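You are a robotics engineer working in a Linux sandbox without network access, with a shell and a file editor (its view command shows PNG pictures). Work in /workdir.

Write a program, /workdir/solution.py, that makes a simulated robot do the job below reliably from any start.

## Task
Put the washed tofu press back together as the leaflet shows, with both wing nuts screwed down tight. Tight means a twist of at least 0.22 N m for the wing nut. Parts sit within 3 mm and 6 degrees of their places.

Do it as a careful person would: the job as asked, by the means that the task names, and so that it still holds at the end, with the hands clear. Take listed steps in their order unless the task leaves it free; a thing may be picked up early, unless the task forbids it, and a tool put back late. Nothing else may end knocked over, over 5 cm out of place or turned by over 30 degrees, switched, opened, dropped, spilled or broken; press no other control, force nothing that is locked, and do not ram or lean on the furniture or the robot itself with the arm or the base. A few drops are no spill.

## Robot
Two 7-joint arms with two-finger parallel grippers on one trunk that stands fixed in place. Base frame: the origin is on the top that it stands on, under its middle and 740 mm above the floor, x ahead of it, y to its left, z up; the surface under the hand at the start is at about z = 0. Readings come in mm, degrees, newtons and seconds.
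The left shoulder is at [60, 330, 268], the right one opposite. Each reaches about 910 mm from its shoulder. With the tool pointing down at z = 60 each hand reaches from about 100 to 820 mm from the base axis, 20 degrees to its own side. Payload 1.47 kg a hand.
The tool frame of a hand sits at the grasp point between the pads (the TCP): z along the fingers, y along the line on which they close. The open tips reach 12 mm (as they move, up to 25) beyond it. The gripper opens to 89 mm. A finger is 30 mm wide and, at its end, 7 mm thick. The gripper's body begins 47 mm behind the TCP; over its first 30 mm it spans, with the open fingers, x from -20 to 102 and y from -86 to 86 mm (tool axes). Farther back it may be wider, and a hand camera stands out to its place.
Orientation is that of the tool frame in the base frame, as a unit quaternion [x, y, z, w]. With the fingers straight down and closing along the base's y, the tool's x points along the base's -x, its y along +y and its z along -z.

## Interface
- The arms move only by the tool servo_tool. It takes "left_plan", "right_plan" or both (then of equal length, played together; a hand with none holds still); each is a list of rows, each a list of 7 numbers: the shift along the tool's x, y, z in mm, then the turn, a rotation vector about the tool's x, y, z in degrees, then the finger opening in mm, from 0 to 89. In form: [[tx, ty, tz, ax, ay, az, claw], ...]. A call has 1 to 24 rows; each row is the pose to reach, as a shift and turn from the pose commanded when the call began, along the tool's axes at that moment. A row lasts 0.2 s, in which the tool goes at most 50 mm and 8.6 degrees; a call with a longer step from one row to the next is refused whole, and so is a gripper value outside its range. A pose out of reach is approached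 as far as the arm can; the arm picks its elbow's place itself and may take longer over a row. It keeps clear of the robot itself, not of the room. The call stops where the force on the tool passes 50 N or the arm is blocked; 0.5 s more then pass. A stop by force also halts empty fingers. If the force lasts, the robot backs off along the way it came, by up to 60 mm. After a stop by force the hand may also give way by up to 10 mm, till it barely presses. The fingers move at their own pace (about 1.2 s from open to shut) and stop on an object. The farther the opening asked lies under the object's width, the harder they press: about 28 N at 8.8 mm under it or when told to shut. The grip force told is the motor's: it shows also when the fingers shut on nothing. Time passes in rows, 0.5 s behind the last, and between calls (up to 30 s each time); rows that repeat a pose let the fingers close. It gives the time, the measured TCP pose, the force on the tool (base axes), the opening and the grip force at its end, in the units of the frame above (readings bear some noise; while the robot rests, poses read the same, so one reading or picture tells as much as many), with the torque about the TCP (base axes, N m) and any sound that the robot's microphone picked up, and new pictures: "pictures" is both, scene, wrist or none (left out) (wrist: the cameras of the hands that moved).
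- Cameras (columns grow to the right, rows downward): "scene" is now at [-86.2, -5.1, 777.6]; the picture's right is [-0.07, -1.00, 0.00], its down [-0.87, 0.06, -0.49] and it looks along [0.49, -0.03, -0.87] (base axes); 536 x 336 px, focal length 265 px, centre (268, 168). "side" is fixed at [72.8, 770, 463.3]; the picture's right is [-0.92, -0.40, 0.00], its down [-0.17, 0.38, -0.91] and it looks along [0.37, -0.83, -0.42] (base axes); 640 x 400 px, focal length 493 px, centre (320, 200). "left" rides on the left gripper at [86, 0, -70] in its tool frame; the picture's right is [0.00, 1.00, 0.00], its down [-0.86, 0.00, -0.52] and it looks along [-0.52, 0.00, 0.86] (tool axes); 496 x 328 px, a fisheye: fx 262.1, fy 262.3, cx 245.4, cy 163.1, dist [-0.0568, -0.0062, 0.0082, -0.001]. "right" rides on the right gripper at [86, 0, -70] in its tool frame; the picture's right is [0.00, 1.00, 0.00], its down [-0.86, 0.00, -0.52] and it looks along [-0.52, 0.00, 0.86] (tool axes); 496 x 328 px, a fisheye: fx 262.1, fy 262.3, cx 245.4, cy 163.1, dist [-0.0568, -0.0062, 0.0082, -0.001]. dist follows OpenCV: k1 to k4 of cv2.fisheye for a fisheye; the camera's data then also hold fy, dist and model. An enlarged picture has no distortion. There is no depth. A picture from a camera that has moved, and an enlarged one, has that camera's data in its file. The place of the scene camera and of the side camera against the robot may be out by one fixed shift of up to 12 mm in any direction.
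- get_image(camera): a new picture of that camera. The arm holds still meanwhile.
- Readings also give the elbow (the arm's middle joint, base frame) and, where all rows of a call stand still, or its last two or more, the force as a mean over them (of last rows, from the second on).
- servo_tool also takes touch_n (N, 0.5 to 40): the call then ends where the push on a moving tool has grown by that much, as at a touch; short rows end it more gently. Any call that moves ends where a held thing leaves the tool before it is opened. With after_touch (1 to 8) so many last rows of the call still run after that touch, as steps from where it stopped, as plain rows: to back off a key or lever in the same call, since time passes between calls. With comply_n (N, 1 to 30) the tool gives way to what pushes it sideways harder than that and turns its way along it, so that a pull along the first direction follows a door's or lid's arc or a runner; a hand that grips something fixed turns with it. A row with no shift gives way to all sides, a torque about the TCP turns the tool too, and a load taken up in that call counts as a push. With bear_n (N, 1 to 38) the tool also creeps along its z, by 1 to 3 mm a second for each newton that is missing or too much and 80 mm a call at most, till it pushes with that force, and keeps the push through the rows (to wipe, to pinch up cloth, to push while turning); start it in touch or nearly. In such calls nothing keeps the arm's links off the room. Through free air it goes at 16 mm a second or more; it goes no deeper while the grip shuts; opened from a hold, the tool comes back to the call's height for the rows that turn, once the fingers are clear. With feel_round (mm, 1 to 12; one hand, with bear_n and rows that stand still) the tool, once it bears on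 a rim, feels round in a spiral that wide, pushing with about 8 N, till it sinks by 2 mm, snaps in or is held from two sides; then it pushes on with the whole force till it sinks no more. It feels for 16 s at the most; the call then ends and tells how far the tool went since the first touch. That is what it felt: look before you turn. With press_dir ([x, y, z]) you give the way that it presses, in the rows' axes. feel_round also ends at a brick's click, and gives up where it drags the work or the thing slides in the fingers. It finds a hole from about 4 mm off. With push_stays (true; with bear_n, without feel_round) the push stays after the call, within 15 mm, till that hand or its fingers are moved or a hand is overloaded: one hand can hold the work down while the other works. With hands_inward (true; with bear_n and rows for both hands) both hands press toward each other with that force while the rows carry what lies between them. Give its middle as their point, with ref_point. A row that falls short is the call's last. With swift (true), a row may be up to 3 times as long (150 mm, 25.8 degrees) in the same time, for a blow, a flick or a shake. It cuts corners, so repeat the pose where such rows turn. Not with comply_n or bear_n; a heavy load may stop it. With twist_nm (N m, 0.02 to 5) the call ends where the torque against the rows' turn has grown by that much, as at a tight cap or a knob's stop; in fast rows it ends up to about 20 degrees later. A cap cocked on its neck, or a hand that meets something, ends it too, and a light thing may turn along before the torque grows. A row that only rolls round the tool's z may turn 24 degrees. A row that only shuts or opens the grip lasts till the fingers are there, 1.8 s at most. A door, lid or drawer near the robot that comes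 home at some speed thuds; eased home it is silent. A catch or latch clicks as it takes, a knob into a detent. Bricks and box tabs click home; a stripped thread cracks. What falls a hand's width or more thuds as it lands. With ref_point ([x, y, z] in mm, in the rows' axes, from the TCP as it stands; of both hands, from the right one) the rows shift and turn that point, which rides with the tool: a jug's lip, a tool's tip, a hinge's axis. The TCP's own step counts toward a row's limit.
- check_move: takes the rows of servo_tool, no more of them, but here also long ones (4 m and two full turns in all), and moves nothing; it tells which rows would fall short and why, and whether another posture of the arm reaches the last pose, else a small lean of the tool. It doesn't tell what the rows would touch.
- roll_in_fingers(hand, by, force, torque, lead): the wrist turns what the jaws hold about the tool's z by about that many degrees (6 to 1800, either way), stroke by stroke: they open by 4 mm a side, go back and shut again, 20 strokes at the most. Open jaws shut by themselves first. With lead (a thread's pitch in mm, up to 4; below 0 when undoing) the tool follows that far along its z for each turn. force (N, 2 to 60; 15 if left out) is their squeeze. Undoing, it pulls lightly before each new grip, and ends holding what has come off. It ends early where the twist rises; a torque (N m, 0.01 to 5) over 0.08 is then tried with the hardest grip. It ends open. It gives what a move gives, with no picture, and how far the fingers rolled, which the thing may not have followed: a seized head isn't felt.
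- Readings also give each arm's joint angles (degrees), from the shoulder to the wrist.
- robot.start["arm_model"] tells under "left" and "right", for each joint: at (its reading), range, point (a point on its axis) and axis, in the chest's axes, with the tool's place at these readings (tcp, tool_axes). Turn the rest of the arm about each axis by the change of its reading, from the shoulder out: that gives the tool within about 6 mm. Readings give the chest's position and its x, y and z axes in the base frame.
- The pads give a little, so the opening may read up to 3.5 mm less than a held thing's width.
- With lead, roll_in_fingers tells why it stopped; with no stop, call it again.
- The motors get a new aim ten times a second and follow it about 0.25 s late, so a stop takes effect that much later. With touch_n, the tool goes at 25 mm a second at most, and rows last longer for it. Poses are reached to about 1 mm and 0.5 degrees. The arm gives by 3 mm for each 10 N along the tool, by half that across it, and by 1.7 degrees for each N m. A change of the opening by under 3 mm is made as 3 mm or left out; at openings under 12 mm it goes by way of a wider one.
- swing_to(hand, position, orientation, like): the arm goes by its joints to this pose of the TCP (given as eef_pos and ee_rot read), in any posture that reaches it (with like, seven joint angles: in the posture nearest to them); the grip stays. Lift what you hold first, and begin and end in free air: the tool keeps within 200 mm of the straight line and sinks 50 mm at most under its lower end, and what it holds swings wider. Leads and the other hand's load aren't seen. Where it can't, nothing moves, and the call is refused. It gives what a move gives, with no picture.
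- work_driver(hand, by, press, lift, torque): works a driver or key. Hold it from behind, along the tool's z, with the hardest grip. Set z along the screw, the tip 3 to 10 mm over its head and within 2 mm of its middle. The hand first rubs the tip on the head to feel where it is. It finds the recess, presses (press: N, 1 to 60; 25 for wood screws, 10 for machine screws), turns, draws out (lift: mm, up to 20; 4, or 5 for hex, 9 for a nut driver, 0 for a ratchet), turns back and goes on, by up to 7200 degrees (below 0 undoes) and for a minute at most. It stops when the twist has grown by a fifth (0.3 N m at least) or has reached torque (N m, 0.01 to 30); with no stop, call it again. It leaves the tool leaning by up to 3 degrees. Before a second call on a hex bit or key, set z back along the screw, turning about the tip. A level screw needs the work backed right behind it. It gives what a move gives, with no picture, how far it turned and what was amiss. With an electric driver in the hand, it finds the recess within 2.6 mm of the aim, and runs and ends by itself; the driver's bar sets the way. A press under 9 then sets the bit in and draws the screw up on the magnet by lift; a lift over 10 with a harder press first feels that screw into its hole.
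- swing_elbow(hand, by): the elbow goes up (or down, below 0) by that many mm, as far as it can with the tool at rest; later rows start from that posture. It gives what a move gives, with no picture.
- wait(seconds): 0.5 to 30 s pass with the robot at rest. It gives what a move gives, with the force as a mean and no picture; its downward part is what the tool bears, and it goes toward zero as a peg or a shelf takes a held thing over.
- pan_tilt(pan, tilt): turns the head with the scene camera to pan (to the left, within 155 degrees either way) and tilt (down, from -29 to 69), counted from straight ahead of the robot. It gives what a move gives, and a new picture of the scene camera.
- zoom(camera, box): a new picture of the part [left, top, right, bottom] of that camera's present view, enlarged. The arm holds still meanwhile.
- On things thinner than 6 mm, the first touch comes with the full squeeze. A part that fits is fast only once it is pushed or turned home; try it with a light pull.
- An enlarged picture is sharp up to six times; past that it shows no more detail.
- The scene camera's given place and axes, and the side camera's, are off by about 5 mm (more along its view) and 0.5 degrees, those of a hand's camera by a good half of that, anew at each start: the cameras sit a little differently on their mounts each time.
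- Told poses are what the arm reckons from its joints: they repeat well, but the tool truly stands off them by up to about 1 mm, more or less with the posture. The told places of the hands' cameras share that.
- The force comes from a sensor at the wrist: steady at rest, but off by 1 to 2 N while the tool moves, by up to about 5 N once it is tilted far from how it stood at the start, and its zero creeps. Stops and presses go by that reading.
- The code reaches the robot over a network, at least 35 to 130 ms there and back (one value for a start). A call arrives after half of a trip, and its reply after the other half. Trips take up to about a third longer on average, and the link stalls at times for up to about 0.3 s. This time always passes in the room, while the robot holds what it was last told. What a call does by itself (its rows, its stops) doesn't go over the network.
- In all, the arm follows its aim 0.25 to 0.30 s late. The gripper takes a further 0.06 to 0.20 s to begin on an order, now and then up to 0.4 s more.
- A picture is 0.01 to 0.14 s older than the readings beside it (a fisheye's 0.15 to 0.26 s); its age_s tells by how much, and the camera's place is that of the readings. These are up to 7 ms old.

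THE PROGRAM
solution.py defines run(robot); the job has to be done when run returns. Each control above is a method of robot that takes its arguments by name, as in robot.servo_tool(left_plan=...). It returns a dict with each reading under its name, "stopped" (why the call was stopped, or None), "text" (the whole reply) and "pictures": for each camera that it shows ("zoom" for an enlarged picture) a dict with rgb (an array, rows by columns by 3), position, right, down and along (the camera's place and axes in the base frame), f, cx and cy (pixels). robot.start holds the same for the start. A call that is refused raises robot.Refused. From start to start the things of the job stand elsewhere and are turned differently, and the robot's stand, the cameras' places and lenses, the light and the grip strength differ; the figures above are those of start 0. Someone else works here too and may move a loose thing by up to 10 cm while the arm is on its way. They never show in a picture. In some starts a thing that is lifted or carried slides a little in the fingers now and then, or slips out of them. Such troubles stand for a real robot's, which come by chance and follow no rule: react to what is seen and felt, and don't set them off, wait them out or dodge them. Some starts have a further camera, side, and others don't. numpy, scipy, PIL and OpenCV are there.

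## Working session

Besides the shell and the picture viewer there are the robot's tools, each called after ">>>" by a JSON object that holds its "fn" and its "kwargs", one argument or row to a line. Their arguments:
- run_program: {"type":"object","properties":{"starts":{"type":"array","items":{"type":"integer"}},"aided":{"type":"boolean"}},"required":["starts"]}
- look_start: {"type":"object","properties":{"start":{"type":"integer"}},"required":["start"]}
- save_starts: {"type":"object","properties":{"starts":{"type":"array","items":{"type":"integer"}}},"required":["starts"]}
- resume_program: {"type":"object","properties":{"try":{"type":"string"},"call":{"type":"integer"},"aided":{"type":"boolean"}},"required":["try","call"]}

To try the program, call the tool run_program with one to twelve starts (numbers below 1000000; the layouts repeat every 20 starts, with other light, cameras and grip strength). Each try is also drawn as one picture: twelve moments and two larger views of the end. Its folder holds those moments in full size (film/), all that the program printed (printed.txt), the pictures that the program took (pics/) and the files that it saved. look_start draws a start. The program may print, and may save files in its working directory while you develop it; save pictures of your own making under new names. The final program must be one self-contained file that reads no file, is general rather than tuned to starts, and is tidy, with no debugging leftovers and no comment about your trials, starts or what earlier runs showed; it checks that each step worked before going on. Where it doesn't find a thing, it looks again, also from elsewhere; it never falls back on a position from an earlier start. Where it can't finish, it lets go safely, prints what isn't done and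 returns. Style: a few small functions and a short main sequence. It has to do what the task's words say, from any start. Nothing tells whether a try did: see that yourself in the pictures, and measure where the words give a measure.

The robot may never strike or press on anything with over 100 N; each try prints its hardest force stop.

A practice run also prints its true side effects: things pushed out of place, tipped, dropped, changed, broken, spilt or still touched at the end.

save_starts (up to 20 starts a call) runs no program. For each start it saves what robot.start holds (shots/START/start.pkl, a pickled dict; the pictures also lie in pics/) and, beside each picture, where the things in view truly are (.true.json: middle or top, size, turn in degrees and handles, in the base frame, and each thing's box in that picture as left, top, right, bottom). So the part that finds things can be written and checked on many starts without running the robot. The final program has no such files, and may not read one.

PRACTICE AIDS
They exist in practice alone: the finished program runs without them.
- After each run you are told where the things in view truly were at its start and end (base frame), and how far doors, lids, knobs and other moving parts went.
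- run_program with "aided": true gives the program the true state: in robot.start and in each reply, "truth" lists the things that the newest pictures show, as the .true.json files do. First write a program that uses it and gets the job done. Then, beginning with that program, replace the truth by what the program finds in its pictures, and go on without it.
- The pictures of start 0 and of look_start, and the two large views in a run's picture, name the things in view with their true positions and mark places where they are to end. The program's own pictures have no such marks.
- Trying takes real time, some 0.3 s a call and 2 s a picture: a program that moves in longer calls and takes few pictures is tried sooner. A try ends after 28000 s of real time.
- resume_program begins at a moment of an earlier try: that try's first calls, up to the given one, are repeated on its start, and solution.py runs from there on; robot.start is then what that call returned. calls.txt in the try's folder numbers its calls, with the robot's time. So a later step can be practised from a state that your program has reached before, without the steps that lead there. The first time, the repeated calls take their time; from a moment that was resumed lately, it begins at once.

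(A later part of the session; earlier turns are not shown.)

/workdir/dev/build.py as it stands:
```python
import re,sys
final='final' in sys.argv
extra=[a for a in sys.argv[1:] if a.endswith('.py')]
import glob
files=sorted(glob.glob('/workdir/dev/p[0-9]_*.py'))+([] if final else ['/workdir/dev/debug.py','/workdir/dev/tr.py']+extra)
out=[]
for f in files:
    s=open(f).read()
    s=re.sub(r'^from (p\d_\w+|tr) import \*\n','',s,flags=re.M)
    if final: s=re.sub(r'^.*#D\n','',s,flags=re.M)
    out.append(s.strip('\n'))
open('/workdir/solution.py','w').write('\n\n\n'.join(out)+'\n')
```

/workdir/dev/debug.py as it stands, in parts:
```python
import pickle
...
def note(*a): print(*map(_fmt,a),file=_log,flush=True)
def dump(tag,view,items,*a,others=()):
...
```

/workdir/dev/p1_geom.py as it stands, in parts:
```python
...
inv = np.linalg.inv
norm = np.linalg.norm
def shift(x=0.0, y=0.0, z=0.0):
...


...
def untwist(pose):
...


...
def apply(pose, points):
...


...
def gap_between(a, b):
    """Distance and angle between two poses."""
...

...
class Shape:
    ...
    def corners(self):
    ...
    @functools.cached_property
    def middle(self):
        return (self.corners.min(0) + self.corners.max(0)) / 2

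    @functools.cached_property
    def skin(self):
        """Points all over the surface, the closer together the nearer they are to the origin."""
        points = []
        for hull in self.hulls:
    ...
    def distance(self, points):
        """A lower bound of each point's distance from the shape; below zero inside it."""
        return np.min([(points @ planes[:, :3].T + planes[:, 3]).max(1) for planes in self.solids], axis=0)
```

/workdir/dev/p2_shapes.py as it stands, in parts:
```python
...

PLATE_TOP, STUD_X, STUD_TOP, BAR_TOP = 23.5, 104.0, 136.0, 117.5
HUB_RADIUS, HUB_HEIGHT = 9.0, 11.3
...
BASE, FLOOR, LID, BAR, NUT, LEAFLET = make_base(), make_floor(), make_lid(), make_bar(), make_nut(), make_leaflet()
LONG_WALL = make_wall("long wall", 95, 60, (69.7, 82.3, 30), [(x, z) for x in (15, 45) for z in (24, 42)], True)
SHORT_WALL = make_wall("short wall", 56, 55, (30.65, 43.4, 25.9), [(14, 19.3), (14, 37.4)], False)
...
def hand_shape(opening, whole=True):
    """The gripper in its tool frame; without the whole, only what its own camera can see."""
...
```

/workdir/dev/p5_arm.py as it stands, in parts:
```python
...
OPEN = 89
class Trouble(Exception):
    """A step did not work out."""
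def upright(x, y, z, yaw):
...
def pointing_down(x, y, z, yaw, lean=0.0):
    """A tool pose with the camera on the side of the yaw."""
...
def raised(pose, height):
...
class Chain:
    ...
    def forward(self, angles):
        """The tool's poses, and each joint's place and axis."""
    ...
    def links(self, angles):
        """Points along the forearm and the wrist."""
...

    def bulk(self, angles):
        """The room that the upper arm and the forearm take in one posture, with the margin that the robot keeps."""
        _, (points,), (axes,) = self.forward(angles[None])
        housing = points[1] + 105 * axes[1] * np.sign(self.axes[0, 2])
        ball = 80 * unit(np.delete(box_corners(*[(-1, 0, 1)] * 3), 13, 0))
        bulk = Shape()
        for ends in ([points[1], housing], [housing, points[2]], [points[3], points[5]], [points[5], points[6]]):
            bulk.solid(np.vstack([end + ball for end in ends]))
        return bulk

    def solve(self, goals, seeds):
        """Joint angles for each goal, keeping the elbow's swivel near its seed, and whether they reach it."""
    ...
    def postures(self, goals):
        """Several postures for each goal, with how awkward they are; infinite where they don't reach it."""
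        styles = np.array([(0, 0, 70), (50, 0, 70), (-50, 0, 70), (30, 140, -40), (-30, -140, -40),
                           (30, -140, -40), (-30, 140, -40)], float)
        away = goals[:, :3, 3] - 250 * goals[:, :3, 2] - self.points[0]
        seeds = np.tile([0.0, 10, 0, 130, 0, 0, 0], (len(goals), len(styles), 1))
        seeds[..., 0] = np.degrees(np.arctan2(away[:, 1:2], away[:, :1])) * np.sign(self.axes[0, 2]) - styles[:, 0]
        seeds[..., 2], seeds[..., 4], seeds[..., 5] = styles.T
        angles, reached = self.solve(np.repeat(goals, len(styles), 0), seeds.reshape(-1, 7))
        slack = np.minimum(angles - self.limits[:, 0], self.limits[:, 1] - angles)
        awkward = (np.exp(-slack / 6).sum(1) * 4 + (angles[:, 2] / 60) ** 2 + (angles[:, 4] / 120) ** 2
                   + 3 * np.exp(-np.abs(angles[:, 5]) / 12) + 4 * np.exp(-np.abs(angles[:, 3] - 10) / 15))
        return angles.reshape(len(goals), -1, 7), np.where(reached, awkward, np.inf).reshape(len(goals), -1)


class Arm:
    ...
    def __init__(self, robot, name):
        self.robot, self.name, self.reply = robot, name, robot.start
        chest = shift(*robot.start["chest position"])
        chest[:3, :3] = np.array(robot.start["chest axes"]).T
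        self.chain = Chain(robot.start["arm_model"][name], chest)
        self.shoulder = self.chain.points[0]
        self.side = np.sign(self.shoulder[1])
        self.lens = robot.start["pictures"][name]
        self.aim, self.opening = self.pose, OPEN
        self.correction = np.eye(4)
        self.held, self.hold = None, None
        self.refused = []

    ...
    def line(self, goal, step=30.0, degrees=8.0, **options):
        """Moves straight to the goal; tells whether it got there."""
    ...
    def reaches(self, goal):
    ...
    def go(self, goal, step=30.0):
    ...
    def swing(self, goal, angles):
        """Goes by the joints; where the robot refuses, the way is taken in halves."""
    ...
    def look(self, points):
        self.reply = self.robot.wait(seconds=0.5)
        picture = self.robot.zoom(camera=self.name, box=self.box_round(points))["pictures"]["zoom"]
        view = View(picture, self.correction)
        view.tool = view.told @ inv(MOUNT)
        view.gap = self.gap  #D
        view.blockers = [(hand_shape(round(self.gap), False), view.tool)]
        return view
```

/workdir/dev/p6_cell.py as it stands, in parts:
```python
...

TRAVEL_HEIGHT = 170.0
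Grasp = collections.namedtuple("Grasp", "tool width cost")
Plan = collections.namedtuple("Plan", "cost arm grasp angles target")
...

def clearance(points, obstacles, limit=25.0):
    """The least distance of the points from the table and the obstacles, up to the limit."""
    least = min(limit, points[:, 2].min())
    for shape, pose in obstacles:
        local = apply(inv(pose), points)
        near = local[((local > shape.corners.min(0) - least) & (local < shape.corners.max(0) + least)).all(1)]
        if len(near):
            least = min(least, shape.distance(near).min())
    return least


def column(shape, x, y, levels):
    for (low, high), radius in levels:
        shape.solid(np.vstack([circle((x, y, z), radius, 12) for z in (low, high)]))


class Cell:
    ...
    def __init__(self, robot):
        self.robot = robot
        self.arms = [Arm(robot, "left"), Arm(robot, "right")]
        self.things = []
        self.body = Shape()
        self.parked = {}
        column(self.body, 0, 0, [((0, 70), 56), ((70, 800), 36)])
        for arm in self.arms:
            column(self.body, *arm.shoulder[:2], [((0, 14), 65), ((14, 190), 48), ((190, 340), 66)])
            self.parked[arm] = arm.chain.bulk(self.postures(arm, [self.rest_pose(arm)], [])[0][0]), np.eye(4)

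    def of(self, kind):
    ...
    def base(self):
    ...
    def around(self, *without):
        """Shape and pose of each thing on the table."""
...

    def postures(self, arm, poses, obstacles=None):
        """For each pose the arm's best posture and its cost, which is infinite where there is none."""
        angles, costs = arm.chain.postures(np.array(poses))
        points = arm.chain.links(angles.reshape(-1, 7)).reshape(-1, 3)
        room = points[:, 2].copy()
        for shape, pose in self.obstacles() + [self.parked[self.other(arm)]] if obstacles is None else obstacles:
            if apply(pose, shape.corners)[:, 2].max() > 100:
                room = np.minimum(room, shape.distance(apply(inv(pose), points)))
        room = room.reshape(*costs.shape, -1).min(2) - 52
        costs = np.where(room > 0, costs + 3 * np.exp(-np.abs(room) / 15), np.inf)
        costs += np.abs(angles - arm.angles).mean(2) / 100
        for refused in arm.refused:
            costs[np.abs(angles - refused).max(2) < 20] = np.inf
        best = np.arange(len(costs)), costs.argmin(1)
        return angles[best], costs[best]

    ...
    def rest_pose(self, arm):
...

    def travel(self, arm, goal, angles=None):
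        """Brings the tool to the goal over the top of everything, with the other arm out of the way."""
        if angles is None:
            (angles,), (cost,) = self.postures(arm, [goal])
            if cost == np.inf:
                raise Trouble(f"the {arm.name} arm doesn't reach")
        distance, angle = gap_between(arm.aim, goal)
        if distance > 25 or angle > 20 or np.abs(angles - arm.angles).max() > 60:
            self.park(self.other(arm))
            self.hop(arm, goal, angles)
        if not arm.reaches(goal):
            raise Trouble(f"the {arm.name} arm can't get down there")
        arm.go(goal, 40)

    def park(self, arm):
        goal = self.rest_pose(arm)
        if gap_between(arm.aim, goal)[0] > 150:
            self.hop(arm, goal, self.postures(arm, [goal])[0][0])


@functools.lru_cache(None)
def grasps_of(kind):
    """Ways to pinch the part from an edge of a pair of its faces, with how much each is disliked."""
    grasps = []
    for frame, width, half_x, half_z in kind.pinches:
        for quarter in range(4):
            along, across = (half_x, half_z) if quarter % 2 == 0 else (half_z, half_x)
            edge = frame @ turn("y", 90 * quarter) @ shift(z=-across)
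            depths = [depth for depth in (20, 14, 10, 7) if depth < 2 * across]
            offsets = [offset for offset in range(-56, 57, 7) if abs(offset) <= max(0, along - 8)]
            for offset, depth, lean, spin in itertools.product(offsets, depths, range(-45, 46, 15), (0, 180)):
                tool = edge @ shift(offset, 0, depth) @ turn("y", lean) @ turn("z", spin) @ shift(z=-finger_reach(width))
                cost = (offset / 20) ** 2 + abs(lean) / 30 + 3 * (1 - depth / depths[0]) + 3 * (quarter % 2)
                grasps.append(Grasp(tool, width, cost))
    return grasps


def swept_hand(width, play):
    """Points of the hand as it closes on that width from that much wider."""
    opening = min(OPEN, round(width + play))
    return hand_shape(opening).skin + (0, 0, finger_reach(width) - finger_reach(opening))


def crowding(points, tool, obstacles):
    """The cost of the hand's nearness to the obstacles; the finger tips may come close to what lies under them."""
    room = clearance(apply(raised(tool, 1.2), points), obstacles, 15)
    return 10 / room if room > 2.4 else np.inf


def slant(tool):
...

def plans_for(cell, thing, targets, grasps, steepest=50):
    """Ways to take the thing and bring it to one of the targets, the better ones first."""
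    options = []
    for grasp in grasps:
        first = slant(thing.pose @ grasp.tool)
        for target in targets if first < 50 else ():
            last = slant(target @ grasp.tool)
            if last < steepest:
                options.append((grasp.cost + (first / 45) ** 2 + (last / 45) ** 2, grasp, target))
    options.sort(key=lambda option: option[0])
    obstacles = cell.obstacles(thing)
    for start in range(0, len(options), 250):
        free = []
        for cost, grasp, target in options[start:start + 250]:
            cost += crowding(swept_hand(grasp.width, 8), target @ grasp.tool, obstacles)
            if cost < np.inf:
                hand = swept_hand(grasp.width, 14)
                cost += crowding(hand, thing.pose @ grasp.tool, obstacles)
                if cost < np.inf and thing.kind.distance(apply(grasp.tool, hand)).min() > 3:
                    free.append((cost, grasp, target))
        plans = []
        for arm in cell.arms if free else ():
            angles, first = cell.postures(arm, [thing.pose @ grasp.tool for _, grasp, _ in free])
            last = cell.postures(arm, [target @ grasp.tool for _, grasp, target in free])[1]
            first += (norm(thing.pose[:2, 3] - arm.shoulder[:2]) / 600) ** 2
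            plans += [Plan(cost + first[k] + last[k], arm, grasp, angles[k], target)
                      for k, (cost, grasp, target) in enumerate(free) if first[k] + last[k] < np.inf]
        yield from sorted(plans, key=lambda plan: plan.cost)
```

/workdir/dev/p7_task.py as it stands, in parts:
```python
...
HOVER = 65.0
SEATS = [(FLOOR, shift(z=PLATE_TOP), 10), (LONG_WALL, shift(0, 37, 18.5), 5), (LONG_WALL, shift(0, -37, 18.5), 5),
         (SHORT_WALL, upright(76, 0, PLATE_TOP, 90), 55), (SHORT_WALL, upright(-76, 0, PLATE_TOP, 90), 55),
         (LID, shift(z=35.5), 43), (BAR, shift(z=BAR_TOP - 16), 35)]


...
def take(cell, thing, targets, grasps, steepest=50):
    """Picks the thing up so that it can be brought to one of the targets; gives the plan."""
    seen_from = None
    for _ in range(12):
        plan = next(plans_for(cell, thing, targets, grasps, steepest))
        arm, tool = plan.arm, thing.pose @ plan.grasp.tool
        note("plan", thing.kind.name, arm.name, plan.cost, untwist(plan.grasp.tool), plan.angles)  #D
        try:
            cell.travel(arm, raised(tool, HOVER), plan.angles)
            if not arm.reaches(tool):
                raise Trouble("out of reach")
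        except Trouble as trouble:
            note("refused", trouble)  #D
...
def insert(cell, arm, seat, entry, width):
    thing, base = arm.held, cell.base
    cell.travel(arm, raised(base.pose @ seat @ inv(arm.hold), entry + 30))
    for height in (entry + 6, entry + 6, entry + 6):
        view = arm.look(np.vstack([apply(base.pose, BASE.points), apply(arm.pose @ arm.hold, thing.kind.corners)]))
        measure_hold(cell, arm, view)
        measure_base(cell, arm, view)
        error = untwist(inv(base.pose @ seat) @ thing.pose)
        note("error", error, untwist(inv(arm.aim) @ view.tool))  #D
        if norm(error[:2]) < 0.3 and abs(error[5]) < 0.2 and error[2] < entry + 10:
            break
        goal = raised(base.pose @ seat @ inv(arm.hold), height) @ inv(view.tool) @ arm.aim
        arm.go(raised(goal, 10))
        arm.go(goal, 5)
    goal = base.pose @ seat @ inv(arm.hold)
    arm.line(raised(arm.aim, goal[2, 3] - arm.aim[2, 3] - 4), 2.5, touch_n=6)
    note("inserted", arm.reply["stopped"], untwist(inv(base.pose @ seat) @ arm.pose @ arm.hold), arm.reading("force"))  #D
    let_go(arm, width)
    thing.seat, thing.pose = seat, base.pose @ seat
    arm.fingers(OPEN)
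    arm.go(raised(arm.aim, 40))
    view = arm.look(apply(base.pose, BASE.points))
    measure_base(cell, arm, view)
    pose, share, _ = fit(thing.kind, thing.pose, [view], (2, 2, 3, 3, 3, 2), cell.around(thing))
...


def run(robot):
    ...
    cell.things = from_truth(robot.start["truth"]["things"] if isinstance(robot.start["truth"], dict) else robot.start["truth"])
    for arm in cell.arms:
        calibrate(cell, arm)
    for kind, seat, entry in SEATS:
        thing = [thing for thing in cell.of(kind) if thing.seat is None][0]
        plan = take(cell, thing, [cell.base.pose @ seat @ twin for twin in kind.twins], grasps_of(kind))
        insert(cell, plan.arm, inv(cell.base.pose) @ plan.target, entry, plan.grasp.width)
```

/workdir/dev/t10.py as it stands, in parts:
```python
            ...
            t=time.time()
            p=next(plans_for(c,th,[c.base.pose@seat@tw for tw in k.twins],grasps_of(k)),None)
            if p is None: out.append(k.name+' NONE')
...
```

View /workdir/tmp/a.png

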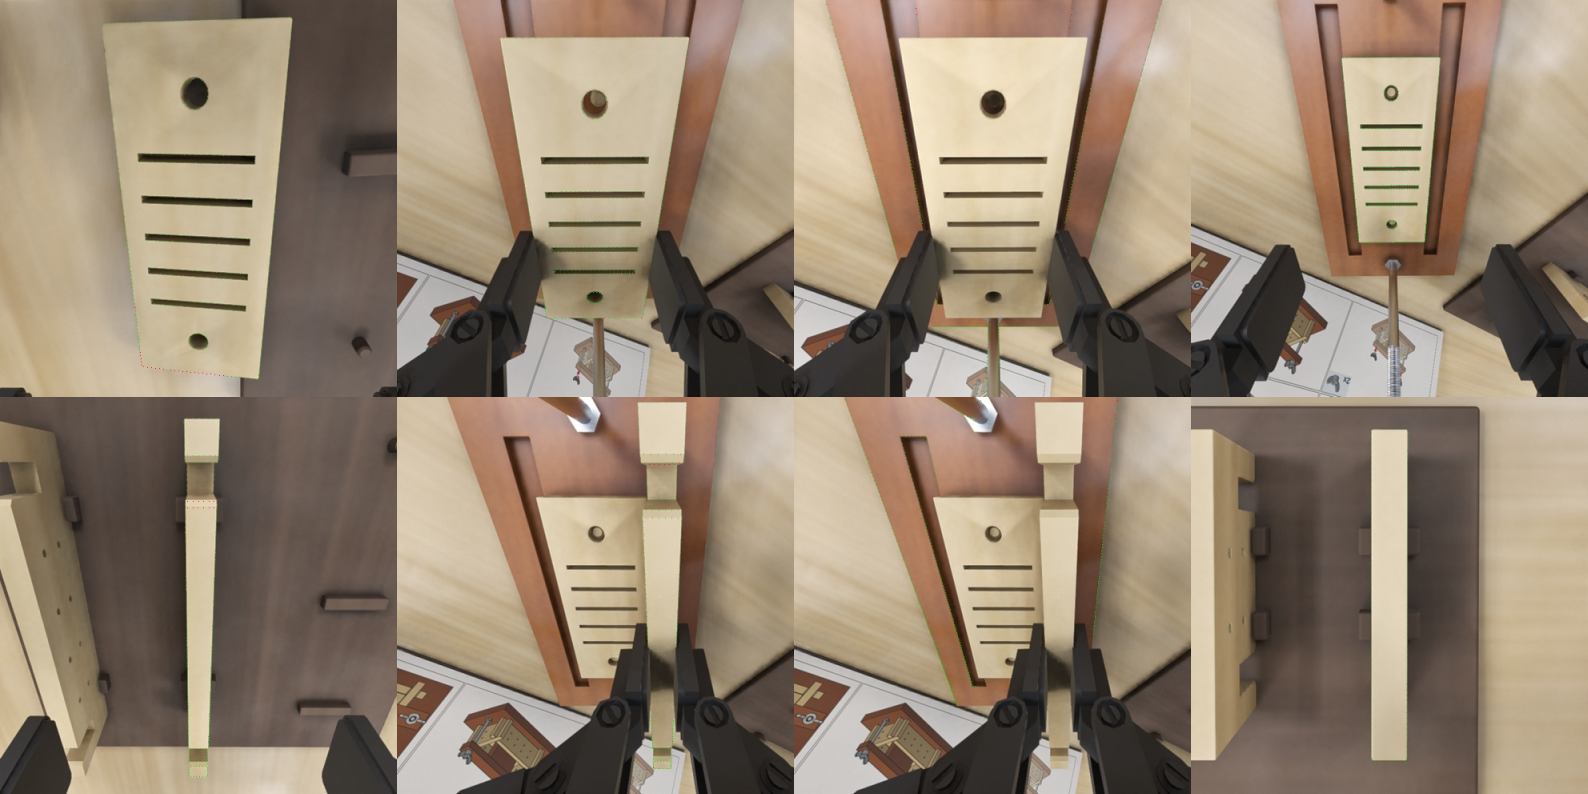

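```bash
cd /workdir/dev; python3 - <<'E'
s=open('p5_arm.py').read()
s=s.replace('''    def bulk(self, angles):
        """The room that the upper arm and the forearm take in one posture, with the margin that the robot keeps."""
        _, (points,), (axes,) = self.forward(angles[None])
        housing = points[1] + 105 * axes[1] * np.sign(self.axes[0, 2])
''','''    def housing(self, points, axes):
        """Where the upper arm starts, to one side of the shoulder."""
        return points[..., 1, :] + 90 * axes[..., 1, :] * np.sign(self.axes[0, 2])

    def clears_itself(self, angles, carried):
        """Whether the points that the tool carries stay off the shoulder and the upper arm."""
        tools, points, axes = self.forward(angles)
        spots = carried @ tools[:, :3, :3].transpose(0, 2, 1) + tools[:, None, :3, 3]
        housing, clear = self.housing(points, axes), np.ones(len(angles), bool)
        for end in (points[:, 1], points[:, 2]):
            span, offsets = (end - housing)[:, None], spots - housing[:, None]
            along = np.clip((offsets * span).sum(2, keepdims=True) / (span ** 2).sum(2, keepdims=True), 0, 1)
            clear &= norm(offsets - along * span, axis=2).min(1) > 66
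        return clear

    def bulk(self, angles):
        """The room that the upper arm and the forearm take in one posture, with the margin that the robot keeps."""
        _, (points,), (axes,) = self.forward(angles[None])
        housing = self.housing(points, axes)
''')
s=s.replace("4 * np.exp(-np.abs(angles[:, 3] - 10) / 15))","8 * np.exp((10 - angles[:, 3]) / 30))")
s=s.replace("        view.gap = self.gap  #D\n","        view.gap = self.gap  #D\n        view.eef = untwist(inv(view.tool) @ self.pose)  #D\n")
open('p5_arm.py','w').write(s)

s=open('p6_cell.py').read()
a=s.index("    def postures(self, arm"); b=s.index("    def travel(self")
s=s[:a]+'''    def postures(self, arm, poses, lift=0.0):
        """For each pose the arm's best posture and its cost, which is infinite where there is none.

        The arm must also be able to rise from there by the lift.
        """
        poses = np.array(poses)
        angles, costs = arm.chain.postures(poses)
        costs += np.abs(angles - arm.angles).mean(2) / 100
        for refused in arm.refused:
            costs[np.abs(angles - refused).max(2) < 20] = np.inf
        left = np.nonzero(costs < np.inf)
        if len(left[0]):
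            costs[left] += self.tightness(arm, angles[left])
            if lift:
                higher, reached = arm.chain.solve(raised(poses[left[0]], lift), angles[left])
                costs[left] += np.where(reached, self.tightness(arm, higher), np.inf)
        best = np.arange(len(costs)), costs.argmin(1)
        return angles[best], costs[best]

    def tightness(self, arm, angles):
        """The cost of the arm's nearness to tall things and to the robot, for each posture."""
        points = arm.chain.links(angles).reshape(-1, 3)
        room = points[:, 2].copy()
        for shape, pose in self.obstacles() + self.parked[self.other(arm)]:
            if apply(pose, shape.corners)[:, 2].max() > 100:
                room = np.minimum(room, shape.distance(apply(inv(pose), points)))
        room = room.reshape(len(angles), -1).min(1) - 52
        clear = (room > 0) & arm.chain.clears_itself(angles, hand_shape(OPEN).corners[::2])
        return np.where(clear, 2 * np.exp(-np.abs(room) / 15), np.inf)

    def carried(self, arm):
        """Points on the hand and on what it holds, in the tool's frame."""
        points = hand_shape(round(arm.gap)).skin
        return points if arm.held is None else np.vstack([points, apply(arm.hold, arm.held.kind.skin)])

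    def swing_is_free(self, arm, start, end):
        other, points = self.other(arm), self.carried(arm)
        robot = [(self.body, np.eye(4)), (other.chain.bulk(other.angles), np.eye(4)), (hand_shape(OPEN), other.pose)]
        path = np.linspace(start, end, int(np.abs(end - start).max() / 4) + 2)
        spots = (apply(pose, points) for pose in arm.chain.forward(path)[0])
        return (arm.chain.clears_itself(path, points[::3]).all()
                and clearance(arm.chain.links(path).reshape(-1, 3), self.around() + robot, 60) > 48
                and all(spot[:, 2].min() > TRAVEL_HEIGHTS[0] - 20 and clearance(spot, self.around()) > 20
                        and clearance(spot, robot) > 5 for spot in spots))

    def stations(self, arm, pose, angles):
        """Poses and postures straight above the pose, from which or to which the arm may swing."""
        lowest = apply(pose, self.carried(arm))[:, 2].min()
        lifts = np.unique(np.maximum(np.array(TRAVEL_HEIGHTS) - lowest, 0))
        poses = np.array([raised(pose, lift) for lift in lifts])
        postures, reached = arm.chain.solve(poses, np.tile(angles, (len(poses), 1)))
        return list(zip(lifts[reached], poses[reached], postures[reached]))

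    def hop(self, arm, goal, angles, detour=True):
        """Rises, swings over to the goal in the given posture, and stays above it."""
        ways = itertools.product(self.stations(arm, arm.aim, arm.angles), self.stations(arm, goal, angles))
        for (lift, start, before), (_, end, after) in sorted(ways, key=lambda way: way[0][0] + way[1][0]):
            if self.swing_is_free(arm, before, after) and (lift < 3 or arm.reaches(start)):
                if lift >= 3:
                    arm.go(start, 40)
                return arm.swing(end, after)
        if not detour:
            raise Trouble(f"the {arm.name} arm has no free way")
        halt = pointing_down(arm.shoulder[0] + 350, arm.shoulder[1], 220, 0)
        self.hop(arm, halt, self.postures(arm, [halt])[0][0], False)
        self.hop(arm, goal, angles, False)

'''+s[b:]
s=s.replace("TRAVEL_HEIGHT = 170.0","TRAVEL_HEIGHTS = (105.0, 170.0, 230.0, 300.0)")
s=s.replace('''        self.parked = {}
''','''        self.parked = {arm: [] for arm in self.arms}
''').replace('''            self.parked[arm] = arm.chain.bulk(self.postures(arm, [self.rest_pose(arm)], [])[0][0]), np.eye(4)
''','''        self.rests = {arm: self.postures(arm, [arm.rest_pose])[0][0] for arm in self.arms}
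        self.parked = {arm: [(arm.chain.bulk(self.rests[arm]), np.eye(4))] for arm in self.arms}
''')
s=s.replace('''        goal = self.rest_pose(arm)
        if gap_between(arm.aim, goal)[0] > 150:
            self.hop(arm, goal, self.postures(arm, [goal])[0][0])
''','''        if gap_between(arm.aim, arm.rest_pose)[0] > 100:
            self.hop(arm, arm.rest_pose, self.rests[arm])
''')
s=s.replace("range(-56, 57, 7) if","range(-56, 57, 4) if").replace("3 * (1 - depth / depths[0])","6 * (1 - depth / depths[0]) ** 2")
a=s.index("def plans_for")
s=s[:a]+'''def plans_for(cell, thing, targets, grasps, steepest=50):
    """Ways to take the thing and bring it to one of the targets, the best first."""
    options = []
    for grasp in grasps:
        first = slant(thing.pose @ grasp.tool)
        for target in targets if first < 50 else ():
            last = slant(target @ grasp.tool)
            if last < steepest:
                options.append((grasp.cost + (first / 45) ** 2 + (last / 45) ** 2, grasp, target))
    options.sort(key=lambda option: option[0])
    obstacles, plans = cell.obstacles(thing), []
    for start in range(0, len(options), 120):
        if plans and options[start][0] + 4 > plans[0].cost:
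            break
        free = []
        for cost, grasp, target in options[start:start + 120]:
            cost += crowding(swept_hand(grasp.width, 8), target @ grasp.tool, obstacles)
            if cost < np.inf:
                hand = swept_hand(grasp.width, 14)
                cost += crowding(hand, thing.pose @ grasp.tool, obstacles)
                if cost < np.inf and thing.kind.distance(apply(grasp.tool, hand)).min() > 3:
                    free.append((cost, grasp, target))
        for arm in cell.arms if free else ():
            angles, first = cell.postures(arm, [thing.pose @ grasp.tool for _, grasp, _ in free], 110)
            last = cell.postures(arm, [target @ grasp.tool for _, grasp, target in free], 110)[1]
            plans += [Plan(cost + first[k] + last[k], arm, grasp, angles[k], target)
                      for k, (cost, grasp, target) in enumerate(free) if first[k] + last[k] < np.inf]
        plans.sort(key=lambda plan: plan.cost)
    return plans
'''
open('p6_cell.py','w').write(s)
s=open('p5_arm.py').read()
s=s.replace("        self.lens =","        self.rest_pose = pointing_down(self.shoulder[0] - 60, self.shoulder[1] + 400 * self.side, 240, 60 * self.side)\n        self.lens =")
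open('p5_arm.py','w').write(s)
s=open('t10.py').read()
s=s.replace("next(plans_for(c,th,[c.base.pose@seat@tw for tw in k.twins],grasps_of(k)),None)","(plans_for(c,th,[c.base.pose@seat@tw for tw in k.twins],grasps_of(k))+[None])[0]")
open('t10.py','w').write(s)
E
export OPENBLAS_NUM_THREADS=1; python3 t10.py 0 1 & python3 -m cProfile -s tottime t10.py 6 | head -22; wait
```

```text
6 sloL c12.9 x-28 z4 l0 j5=156 5.1s | lonL c3.0 x0 z40 l0 j5=0 2.0s | lonL c2.8 x0 z40 l0 j5=0 1.7s | shoR c13.5 x0 z48 l44 j5=2 6.4s | shoR c13.2 x0 z48 l44 j5=1 6.2s | lidR c3.2 x0 z45 l0 j5=0 1.7s | croR c3.2 x0 z2 l0 j5=0 1.7s
         8264925 function calls (8248698 primitive calls) in 25.270 seconds

   Ordered by: internal time

   ncalls  tottime  percall  cumtime  percall filename:lineno(function)
   498508    9.082    0.000    9.082    0.000 {method 'reduce' of 'numpy.ufunc' objects}
     8600    3.376    0.000   16.642    0.002 p6_cell.py:15(clearance)
   122811    2.418    0.000    2.439    0.000 p1_geom.py:38(apply)
     4837    2.247    0.000    2.803    0.001 p5_arm.py:36(forward)
    15577    1.392    0.000    6.043    0.000 p1_geom.py:161(distance)
      103    1.309    0.013    5.400    0.052 p5_arm.py:81(solve)
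   112202    0.463    0.000    1.030    0.000 _linalg.py:557(inv)
     4635    0.387    0.000    0.432    0.000 _linalg.py:382(solve)
   130926    0.182    0.000    0.249    0.000 _twodim_base_impl.py:176(eye)
    37086    0.166    0.000    0.166    0.000 {Rodrigues}
        8    0.161    0.020    0.161    0.020 {method 'argsort' of 'numpy.ndarray' objects}
    39715    0.159    0.000    0.294    0.000 _shape_base_impl.py:1211(tile)
    11406    0.149    0.000    0.161    0.000 shape_base.py:380(stack)
     4637    0.129    0.000    0.146    0.000 _linalg.py:2380(det)
     8600    0.128    0.000    0.434    0.000 p6_cell.py:167(swept_hand)
        5    0.124    0.025    0.603    0.121 p6_cell.py:150(grasps_of)
0 sloL c14.8 x4 z5 l0 j5=169 4.6s | lonL c2.9 x0 z40 l0 j5=0 1.8s | lonL c2.6 x0 z40 l0 j5=0 1.6s | shoR c15.6 x0 z48 l44 j5=-158 5.8s | shoR c16.3 x0 z48 l44 j5=-164 5.9s | lidR c3.1 x0 z45 l0 j5=0 1.4s | croR c4.1 x0 z2 l0 j5=0 1.2s
1 sloL c12.3 x-20 z4 l0 j5=46 4.0s | lonL c3.5 x0 z39 l14 j5=20 1.5s | lonL c2.9 x0 z40 l0 j5=0 1.5s | shoL c12.6 x0 z48 l44 j5=38 5.5s | shoL c14.0 x0 z48 l44 j5=38 5.8s | lidR c3.2 x0 z45 l0 j5=0 1.5s | croR c3.6 x0 z6 l0 j5=0 1.6s
```

```bash
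cd /workdir/dev; python3 - <<'E'
s=open('p1_geom.py').read()
s=s.replace("np.min([(points @ planes[:, :3].T + planes[:, 3]).max(1) for planes in self.solids], axis=0)","np.min([(planes[:, :3] @ points.T + planes[:, 3:]).max(0) for planes in self.solids], axis=0)")
s=s.replace('''    def middle(self):
        return (self.corners.min(0) + self.corners.max(0)) / 2
''','''    def middle(self):
        return (self.corners.min(0) + self.corners.max(0)) / 2

    @functools.cached_property
    def extent(self):
        return np.ptp(self.corners, axis=0) / 2
''')
open('p1_geom.py','w').write(s)
s=open('p6_cell.py').read()
a=s.index("def clearance"); b=s.index("def column")
s=s[:a]+'''def clearance(points, obstacles, limit=25.0):
    """The least distance of the points from the table and the obstacles, up to the limit."""
    columns = np.ascontiguousarray(points.T)
    low, high = columns.min(1), columns.max(1)
    least = min(limit, low[2])
    for shape, pose in obstacles:
        axes, middle = pose[:3, :3], apply(pose, shape.middle)
        if (np.abs(middle - (low + high) / 2) < np.abs(axes) @ shape.extent + (high - low) / 2 + least).all():
            local = axes.T @ (columns - middle[:, None])
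            near = local[:, (np.abs(local) < shape.extent[:, None] + least).all(0)]
            if near.size:
                least = min(least, shape.distance(near.T + shape.middle).min())
    return least


'''+s[b:]
s=s.replace('''    room = clearance(apply(raised(tool, 1.2), points), obstacles, 15)
    return 10 / room if room > 2.4 else np.inf
''','''    if clearance(apply(raised(tool, 1.2), points), obstacles, 3) < 2.4:
        return np.inf
    return 10 / max(clearance(apply(raised(tool, 10), points), obstacles, 12), 1)
''')
s=s.replace("(20, 14, 10, 7) if depth < 2 * across","(26, 21, 17, 14, 10.5, 7) if depth < 2 * across").replace("6 * (1 - depth / depths[0]) ** 2","5 * (1 - depth / depths[0])").replace("range(-56, 57, 4) if","range(-54, 55, 6) if")
s=s.replace("def swept_hand","@functools.lru_cache(None)\ndef swept_hand")
s=s.replace("options[start][0] + 4 >","options[start][0] + 3.5 >")
open('p6_cell.py','w').write(s)
s=open('p2_shapes.py').read()
s=s.replace("PLATE_TOP, STUD_X, STUD_TOP, BAR_TOP = 23.5, 104.0, 136.0, 117.5","PLATE_TOP, STUD_X, STUD_TOP, BAR_TOP = 23.7, 104.0, 136.0, 118.0")
open('p2_shapes.py','w').write(s)
s=open('t10.py').read()
s=s.replace("[c.base.pose@seat@tw for","[raised(c.base.pose@seat@tw,19*(k is SHORT_WALL)) for")
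open('t10.py','w').write(s)
E
export OPENBLAS_NUM_THREADS=1; python3 t10.py 0 1 2 3 4 & python3 t10.py 5 6 7 8 9; wait
```

```text
5 sloL c7.1 x-24 z1 l0 j5=0 0.8s | lonL c3.3 x0 z34 l0 j5=0 1.3s | lonL c3.3 x0 z34 l0 j5=0 1.1s | shoL c7.8 x30 z38 l0 j5=0 1.3s | shoL c7.7 x30 z38 l0 j5=0 1.2s | lidR c3.1 x0 z39 l0 j5=0 1.2s | croR c2.7 x0 z2 l0 j5=0 1.2s
6 sloL c12.0 x-30 z1 l0 j5=156 1.0s | lonL c3.4 x0 z34 l0 j5=0 1.2s | lonL c3.1 x0 z34 l0 j5=0 1.2s | shoR c7.4 x24 z38 l0 j5=0 1.1s | shoL c7.4 x24 z38 l0 j5=0 1.1s | lidR c3.4 x0 z39 l0 j5=0 1.1s | croR c2.7 x0 z2 l0 j5=0 1.2s
7 sloR c8.5 x18 z5 l0 j5=0 0.9s | lonR c3.1 x0 z34 l0 j5=0 1.2s | lonL c2.8 x0 z34 l0 j5=0 1.2s | shoL c7.3 x30 z38 l0 j5=-1 1.2s | shoR c7.7 x11 z38 l29 j5=1 1.1s | lidR c3.0 x0 z39 l0 j5=0 1.1s | croR c2.7 x0 z2 l0 j5=0 1.1s
8 sloR c6.0 x24 z1 l0 j5=0 0.4s | lonL c3.3 x0 z34 l0 j5=0 1.2s | lonL c3.0 x0 z34 l0 j5=0 1.1s | shoL c7.3 x-24 z38 l0 j5=0 1.1s | shoL c7.2 x30 z38 l0 j5=0 1.3s | lidR c3.1 x0 z39 l0 j5=0 1.2s | croR c2.8 x0 z2 l0 j5=0 1.2s
9 sloL c13.7 x24 z1 l0 j5=171 1.2s | lonL c3.7 x0 z34 l0 j5=0 1.2s | lonL c3.2 x0 z34 l0 j5=0 1.1s | shoR c7.2 x30 z38 l0 j5=0 1.5s | shoL c7.5 x30 z38 l0 j5=0 1.4s | lidR c3.3 x0 z39 l0 j5=0 1.2s | croR c2.8 x0 z2 l0 j5=0 1.2s
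0 sloL c13.7 x24 z5 l0 j5=168 1.2s | lonL c3.3 x0 z34 l0 j5=0 1.3s | lonL c3.0 x0 z34 l0 j5=0 1.2s | shoL c7.5 x30 z38 l0 j5=-1 1.3s | shoR c7.8 x11 z38 l29 j5=0 1.4s | lidR c3.4 x0 z39 l0 j5=0 1.2s | croR c3.2 x-5 z2 l0 j5=0 0.9s
1 sloL c10.9 x-24 z1 l0 j5=45 1.1s | lonL c3.9 x0 z34 l14 j5=20 1.2s | lonL c3.3 x0 z34 l0 j5=0 1.2s | shoL c7.4 x-24 z38 l0 j5=0 1.1s | shoL c8.3 x30 z38 l0 j5=-1 1.9s | lidR c3.4 x0 z39 l0 j5=0 1.2s | croR c2.7 x0 z2 l0 j5=0 1.1s
2 sloL c13.2 x-24 z1 l0 j5=-171 1.2s | lonR c3.5 x0 z34 l0 j5=0 1.2s | lonL c3.2 x0 z34 l0 j5=0 1.2s | shoR c7.8 x11 z38 l29 j5=7 1.2s | shoR c7.9 x11 z38 l29 j5=0 1.4s | lidR c3.5 x0 z39 l0 j5=0 1.1s | croR c2.7 x0 z2 l0 j5=0 1.1s
3 sloL c8.1 x-24 z1 l0 j5=0 0.8s | lonL c3.4 x0 z34 l0 j5=0 1.1s | lonL c3.4 x0 z34 l0 j5=0 1.2s | shoL c7.5 x30 z38 l0 j5=0 1.4s | shoL c8.0 x30 z38 l0 j5=0 1.8s | lidR c3.3 x0 z39 l0 j5=0 1.2s | croR c2.9 x0 z2 l0 j5=0 1.1s
4 sloL c10.4 x-24 z1 l0 j5=44 1.1s | lonL c4.3 x0 z34 l14 j5=20 1.1s | lonL c3.5 x0 z34 l0 j5=0 1.1s | shoL c7.2 x30 z38 l0 j5=0 1.5s | shoL c8.5 x11 z38 l29 j5=32 2.1s | lidR c3.9 x0 z40 l14 j5=0 1.1s | croR c2.8 x0 z2 l0 j5=0 1.2s
```

```bash
cd /workdir/dev; python3 - <<'E'
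s=open('p7_task.py').read()
s=s.replace('''SEATS = [(FLOOR, shift(z=PLATE_TOP), 10), (LONG_WALL, shift(0, 37, 18.5), 5), (LONG_WALL, shift(0, -37, 18.5), 5),
         (SHORT_WALL, upright(76, 0, PLATE_TOP, 90), 55), (SHORT_WALL, upright(-76, 0, PLATE_TOP, 90), 55),
         (LID, shift(z=35.5), 43), (BAR, shift(z=BAR_TOP - 16), 35)]
''','''SEATS = [(FLOOR, shift(z=24), 10), (LONG_WALL, shift(0, 37, 19), 5), (LONG_WALL, shift(0, -37, 19), 5),
         (SHORT_WALL, upright(76, 0, 24, 90), 55), (SHORT_WALL, upright(-76, 0, 24, 90), 55),
         (LID, shift(z=36), 43), (BAR, shift(z=BAR_TOP - 16), 35)]
''')
s=s.replace("plan = next(plans_for(cell, thing, targets, grasps, steepest))","plan = plans_for(cell, thing, targets, grasps, steepest)[0]")
s=s.replace('''        note("error", error, untwist(inv(arm.aim) @ view.tool))  #D''','''        note("error", error, untwist(inv(arm.aim) @ view.tool), view.eef)  #D''')
s=s.replace('''    arm.line(raised(arm.aim, goal[2, 3] - arm.aim[2, 3] - 4), 2.5, touch_n=6)
''','''    hand, obstacles = swept_hand(width, 6), cell.obstacles()
    height = next(height for height in np.arange(-3, entry) if clearance(apply(raised(goal, height), hand), obstacles) > 1 or thing.kind is not SHORT_WALL)
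    note("height", height)  #D
    arm.line(raised(arm.aim, goal[2, 3] - view.tool[2, 3] + height), 2.5, touch_n=6)
''')
s=s.replace("[cell.base.pose @ seat @ twin for twin in kind.twins]","[raised(cell.base.pose @ seat @ twin, drop) for twin in kind.twins]").replace("inv(cell.base.pose) @ plan.target, entry","inv(start) @ raised(plan.target, -drop), entry").replace("        plan = take(","        drop, start = 19 * (kind is SHORT_WALL), cell.base.pose\n        plan = take(")
s=s.replace('note("inserted", arm.reply["stopped"],','note("inserted", str(arm.reply["stopped"])[:18],')
s+='''    for arm in cell.arms:
        cell.park(arm)
    pickle.dump([(t.kind.name, t.pose, t.seat) for t in cell.things] + [a.correction for a in cell.arms], open("state.pkl", "wb"))
'''
open('p7_task.py','w').write(s)
E
python3 build.py
```

```text
(no output)
```

>>> {"fn": "run_program", "kwargs": {
  "starts": [0],
  "aided": true
}}

```text
start 0: the program ran to its end; ended at 395 s after 344 calls; force stops 0; side effects: none; picture: runs/013_start0/film.png
truly, at the start (base frame, mm): tofu press base middle [351.0, -34.0, 68.0], turned 34.0 degrees; slotted floor middle [187.0, 252.0, 11.0], turned 85.0 degrees; long side wall middle [363.0, 275.0, 38.0], turned -92.0 degrees; short end wall middle [292.0, -261.0, 36.0], turned 0.0 degrees; long side wall middle [443.0, 272.0, 38.0], turned -92.0 degrees; short end wall middle [292.0, -326.0, 36.0], turned 0.0 degrees; pressing lid middle [382.0, -452.0, 41.0], turned -103.0 degrees; cross bar middle [484.0, -462.0, 20.0], turned 77.0 degrees; wing nut middle [172.0, 116.0, 9.0], turned 171.0 degrees; wing nut middle [246.0, -458.0, 17.0], turned 178.0 degrees; tofu press leaflet middle [622.0, -40.0, 133.0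], turned -90.0 degrees; second tofu press board middle [357.0, -357.0, 9.0], turned -90.0 degrees; first tofu press board middle [348.0, 276.0, 9.0], turned -92.0 degrees
truly, at the end (base frame, mm): tofu press base middle [351.0, -35.0, 68.0], turned 35.0 degrees; slotted floor middle [351.0, -35.0, 30.0], turned 35.0 degrees; long side wall middle [330.0, -4.0, 49.0], turned -145.0 degrees; short end wall middle [414.0, 9.0, 52.0], turned -55.0 degrees; long side wall middle [373.0, -65.0, 49.0], turned -145.0 degrees; short end wall middle [289.0, -78.0, 52.0], turned 125.0 degrees; pressing lid middle [352.0, -34.0, 69.0], turned -145.0 degrees; cross bar middle [351.0, -35.0, 110.0], turned -145.0 degrees; wing nut middle [172.0, 116.0, 9.0], turned 171.0 degrees; wing nut middle [246.0, -458.0, 17.0], turned 178.0 degrees
```

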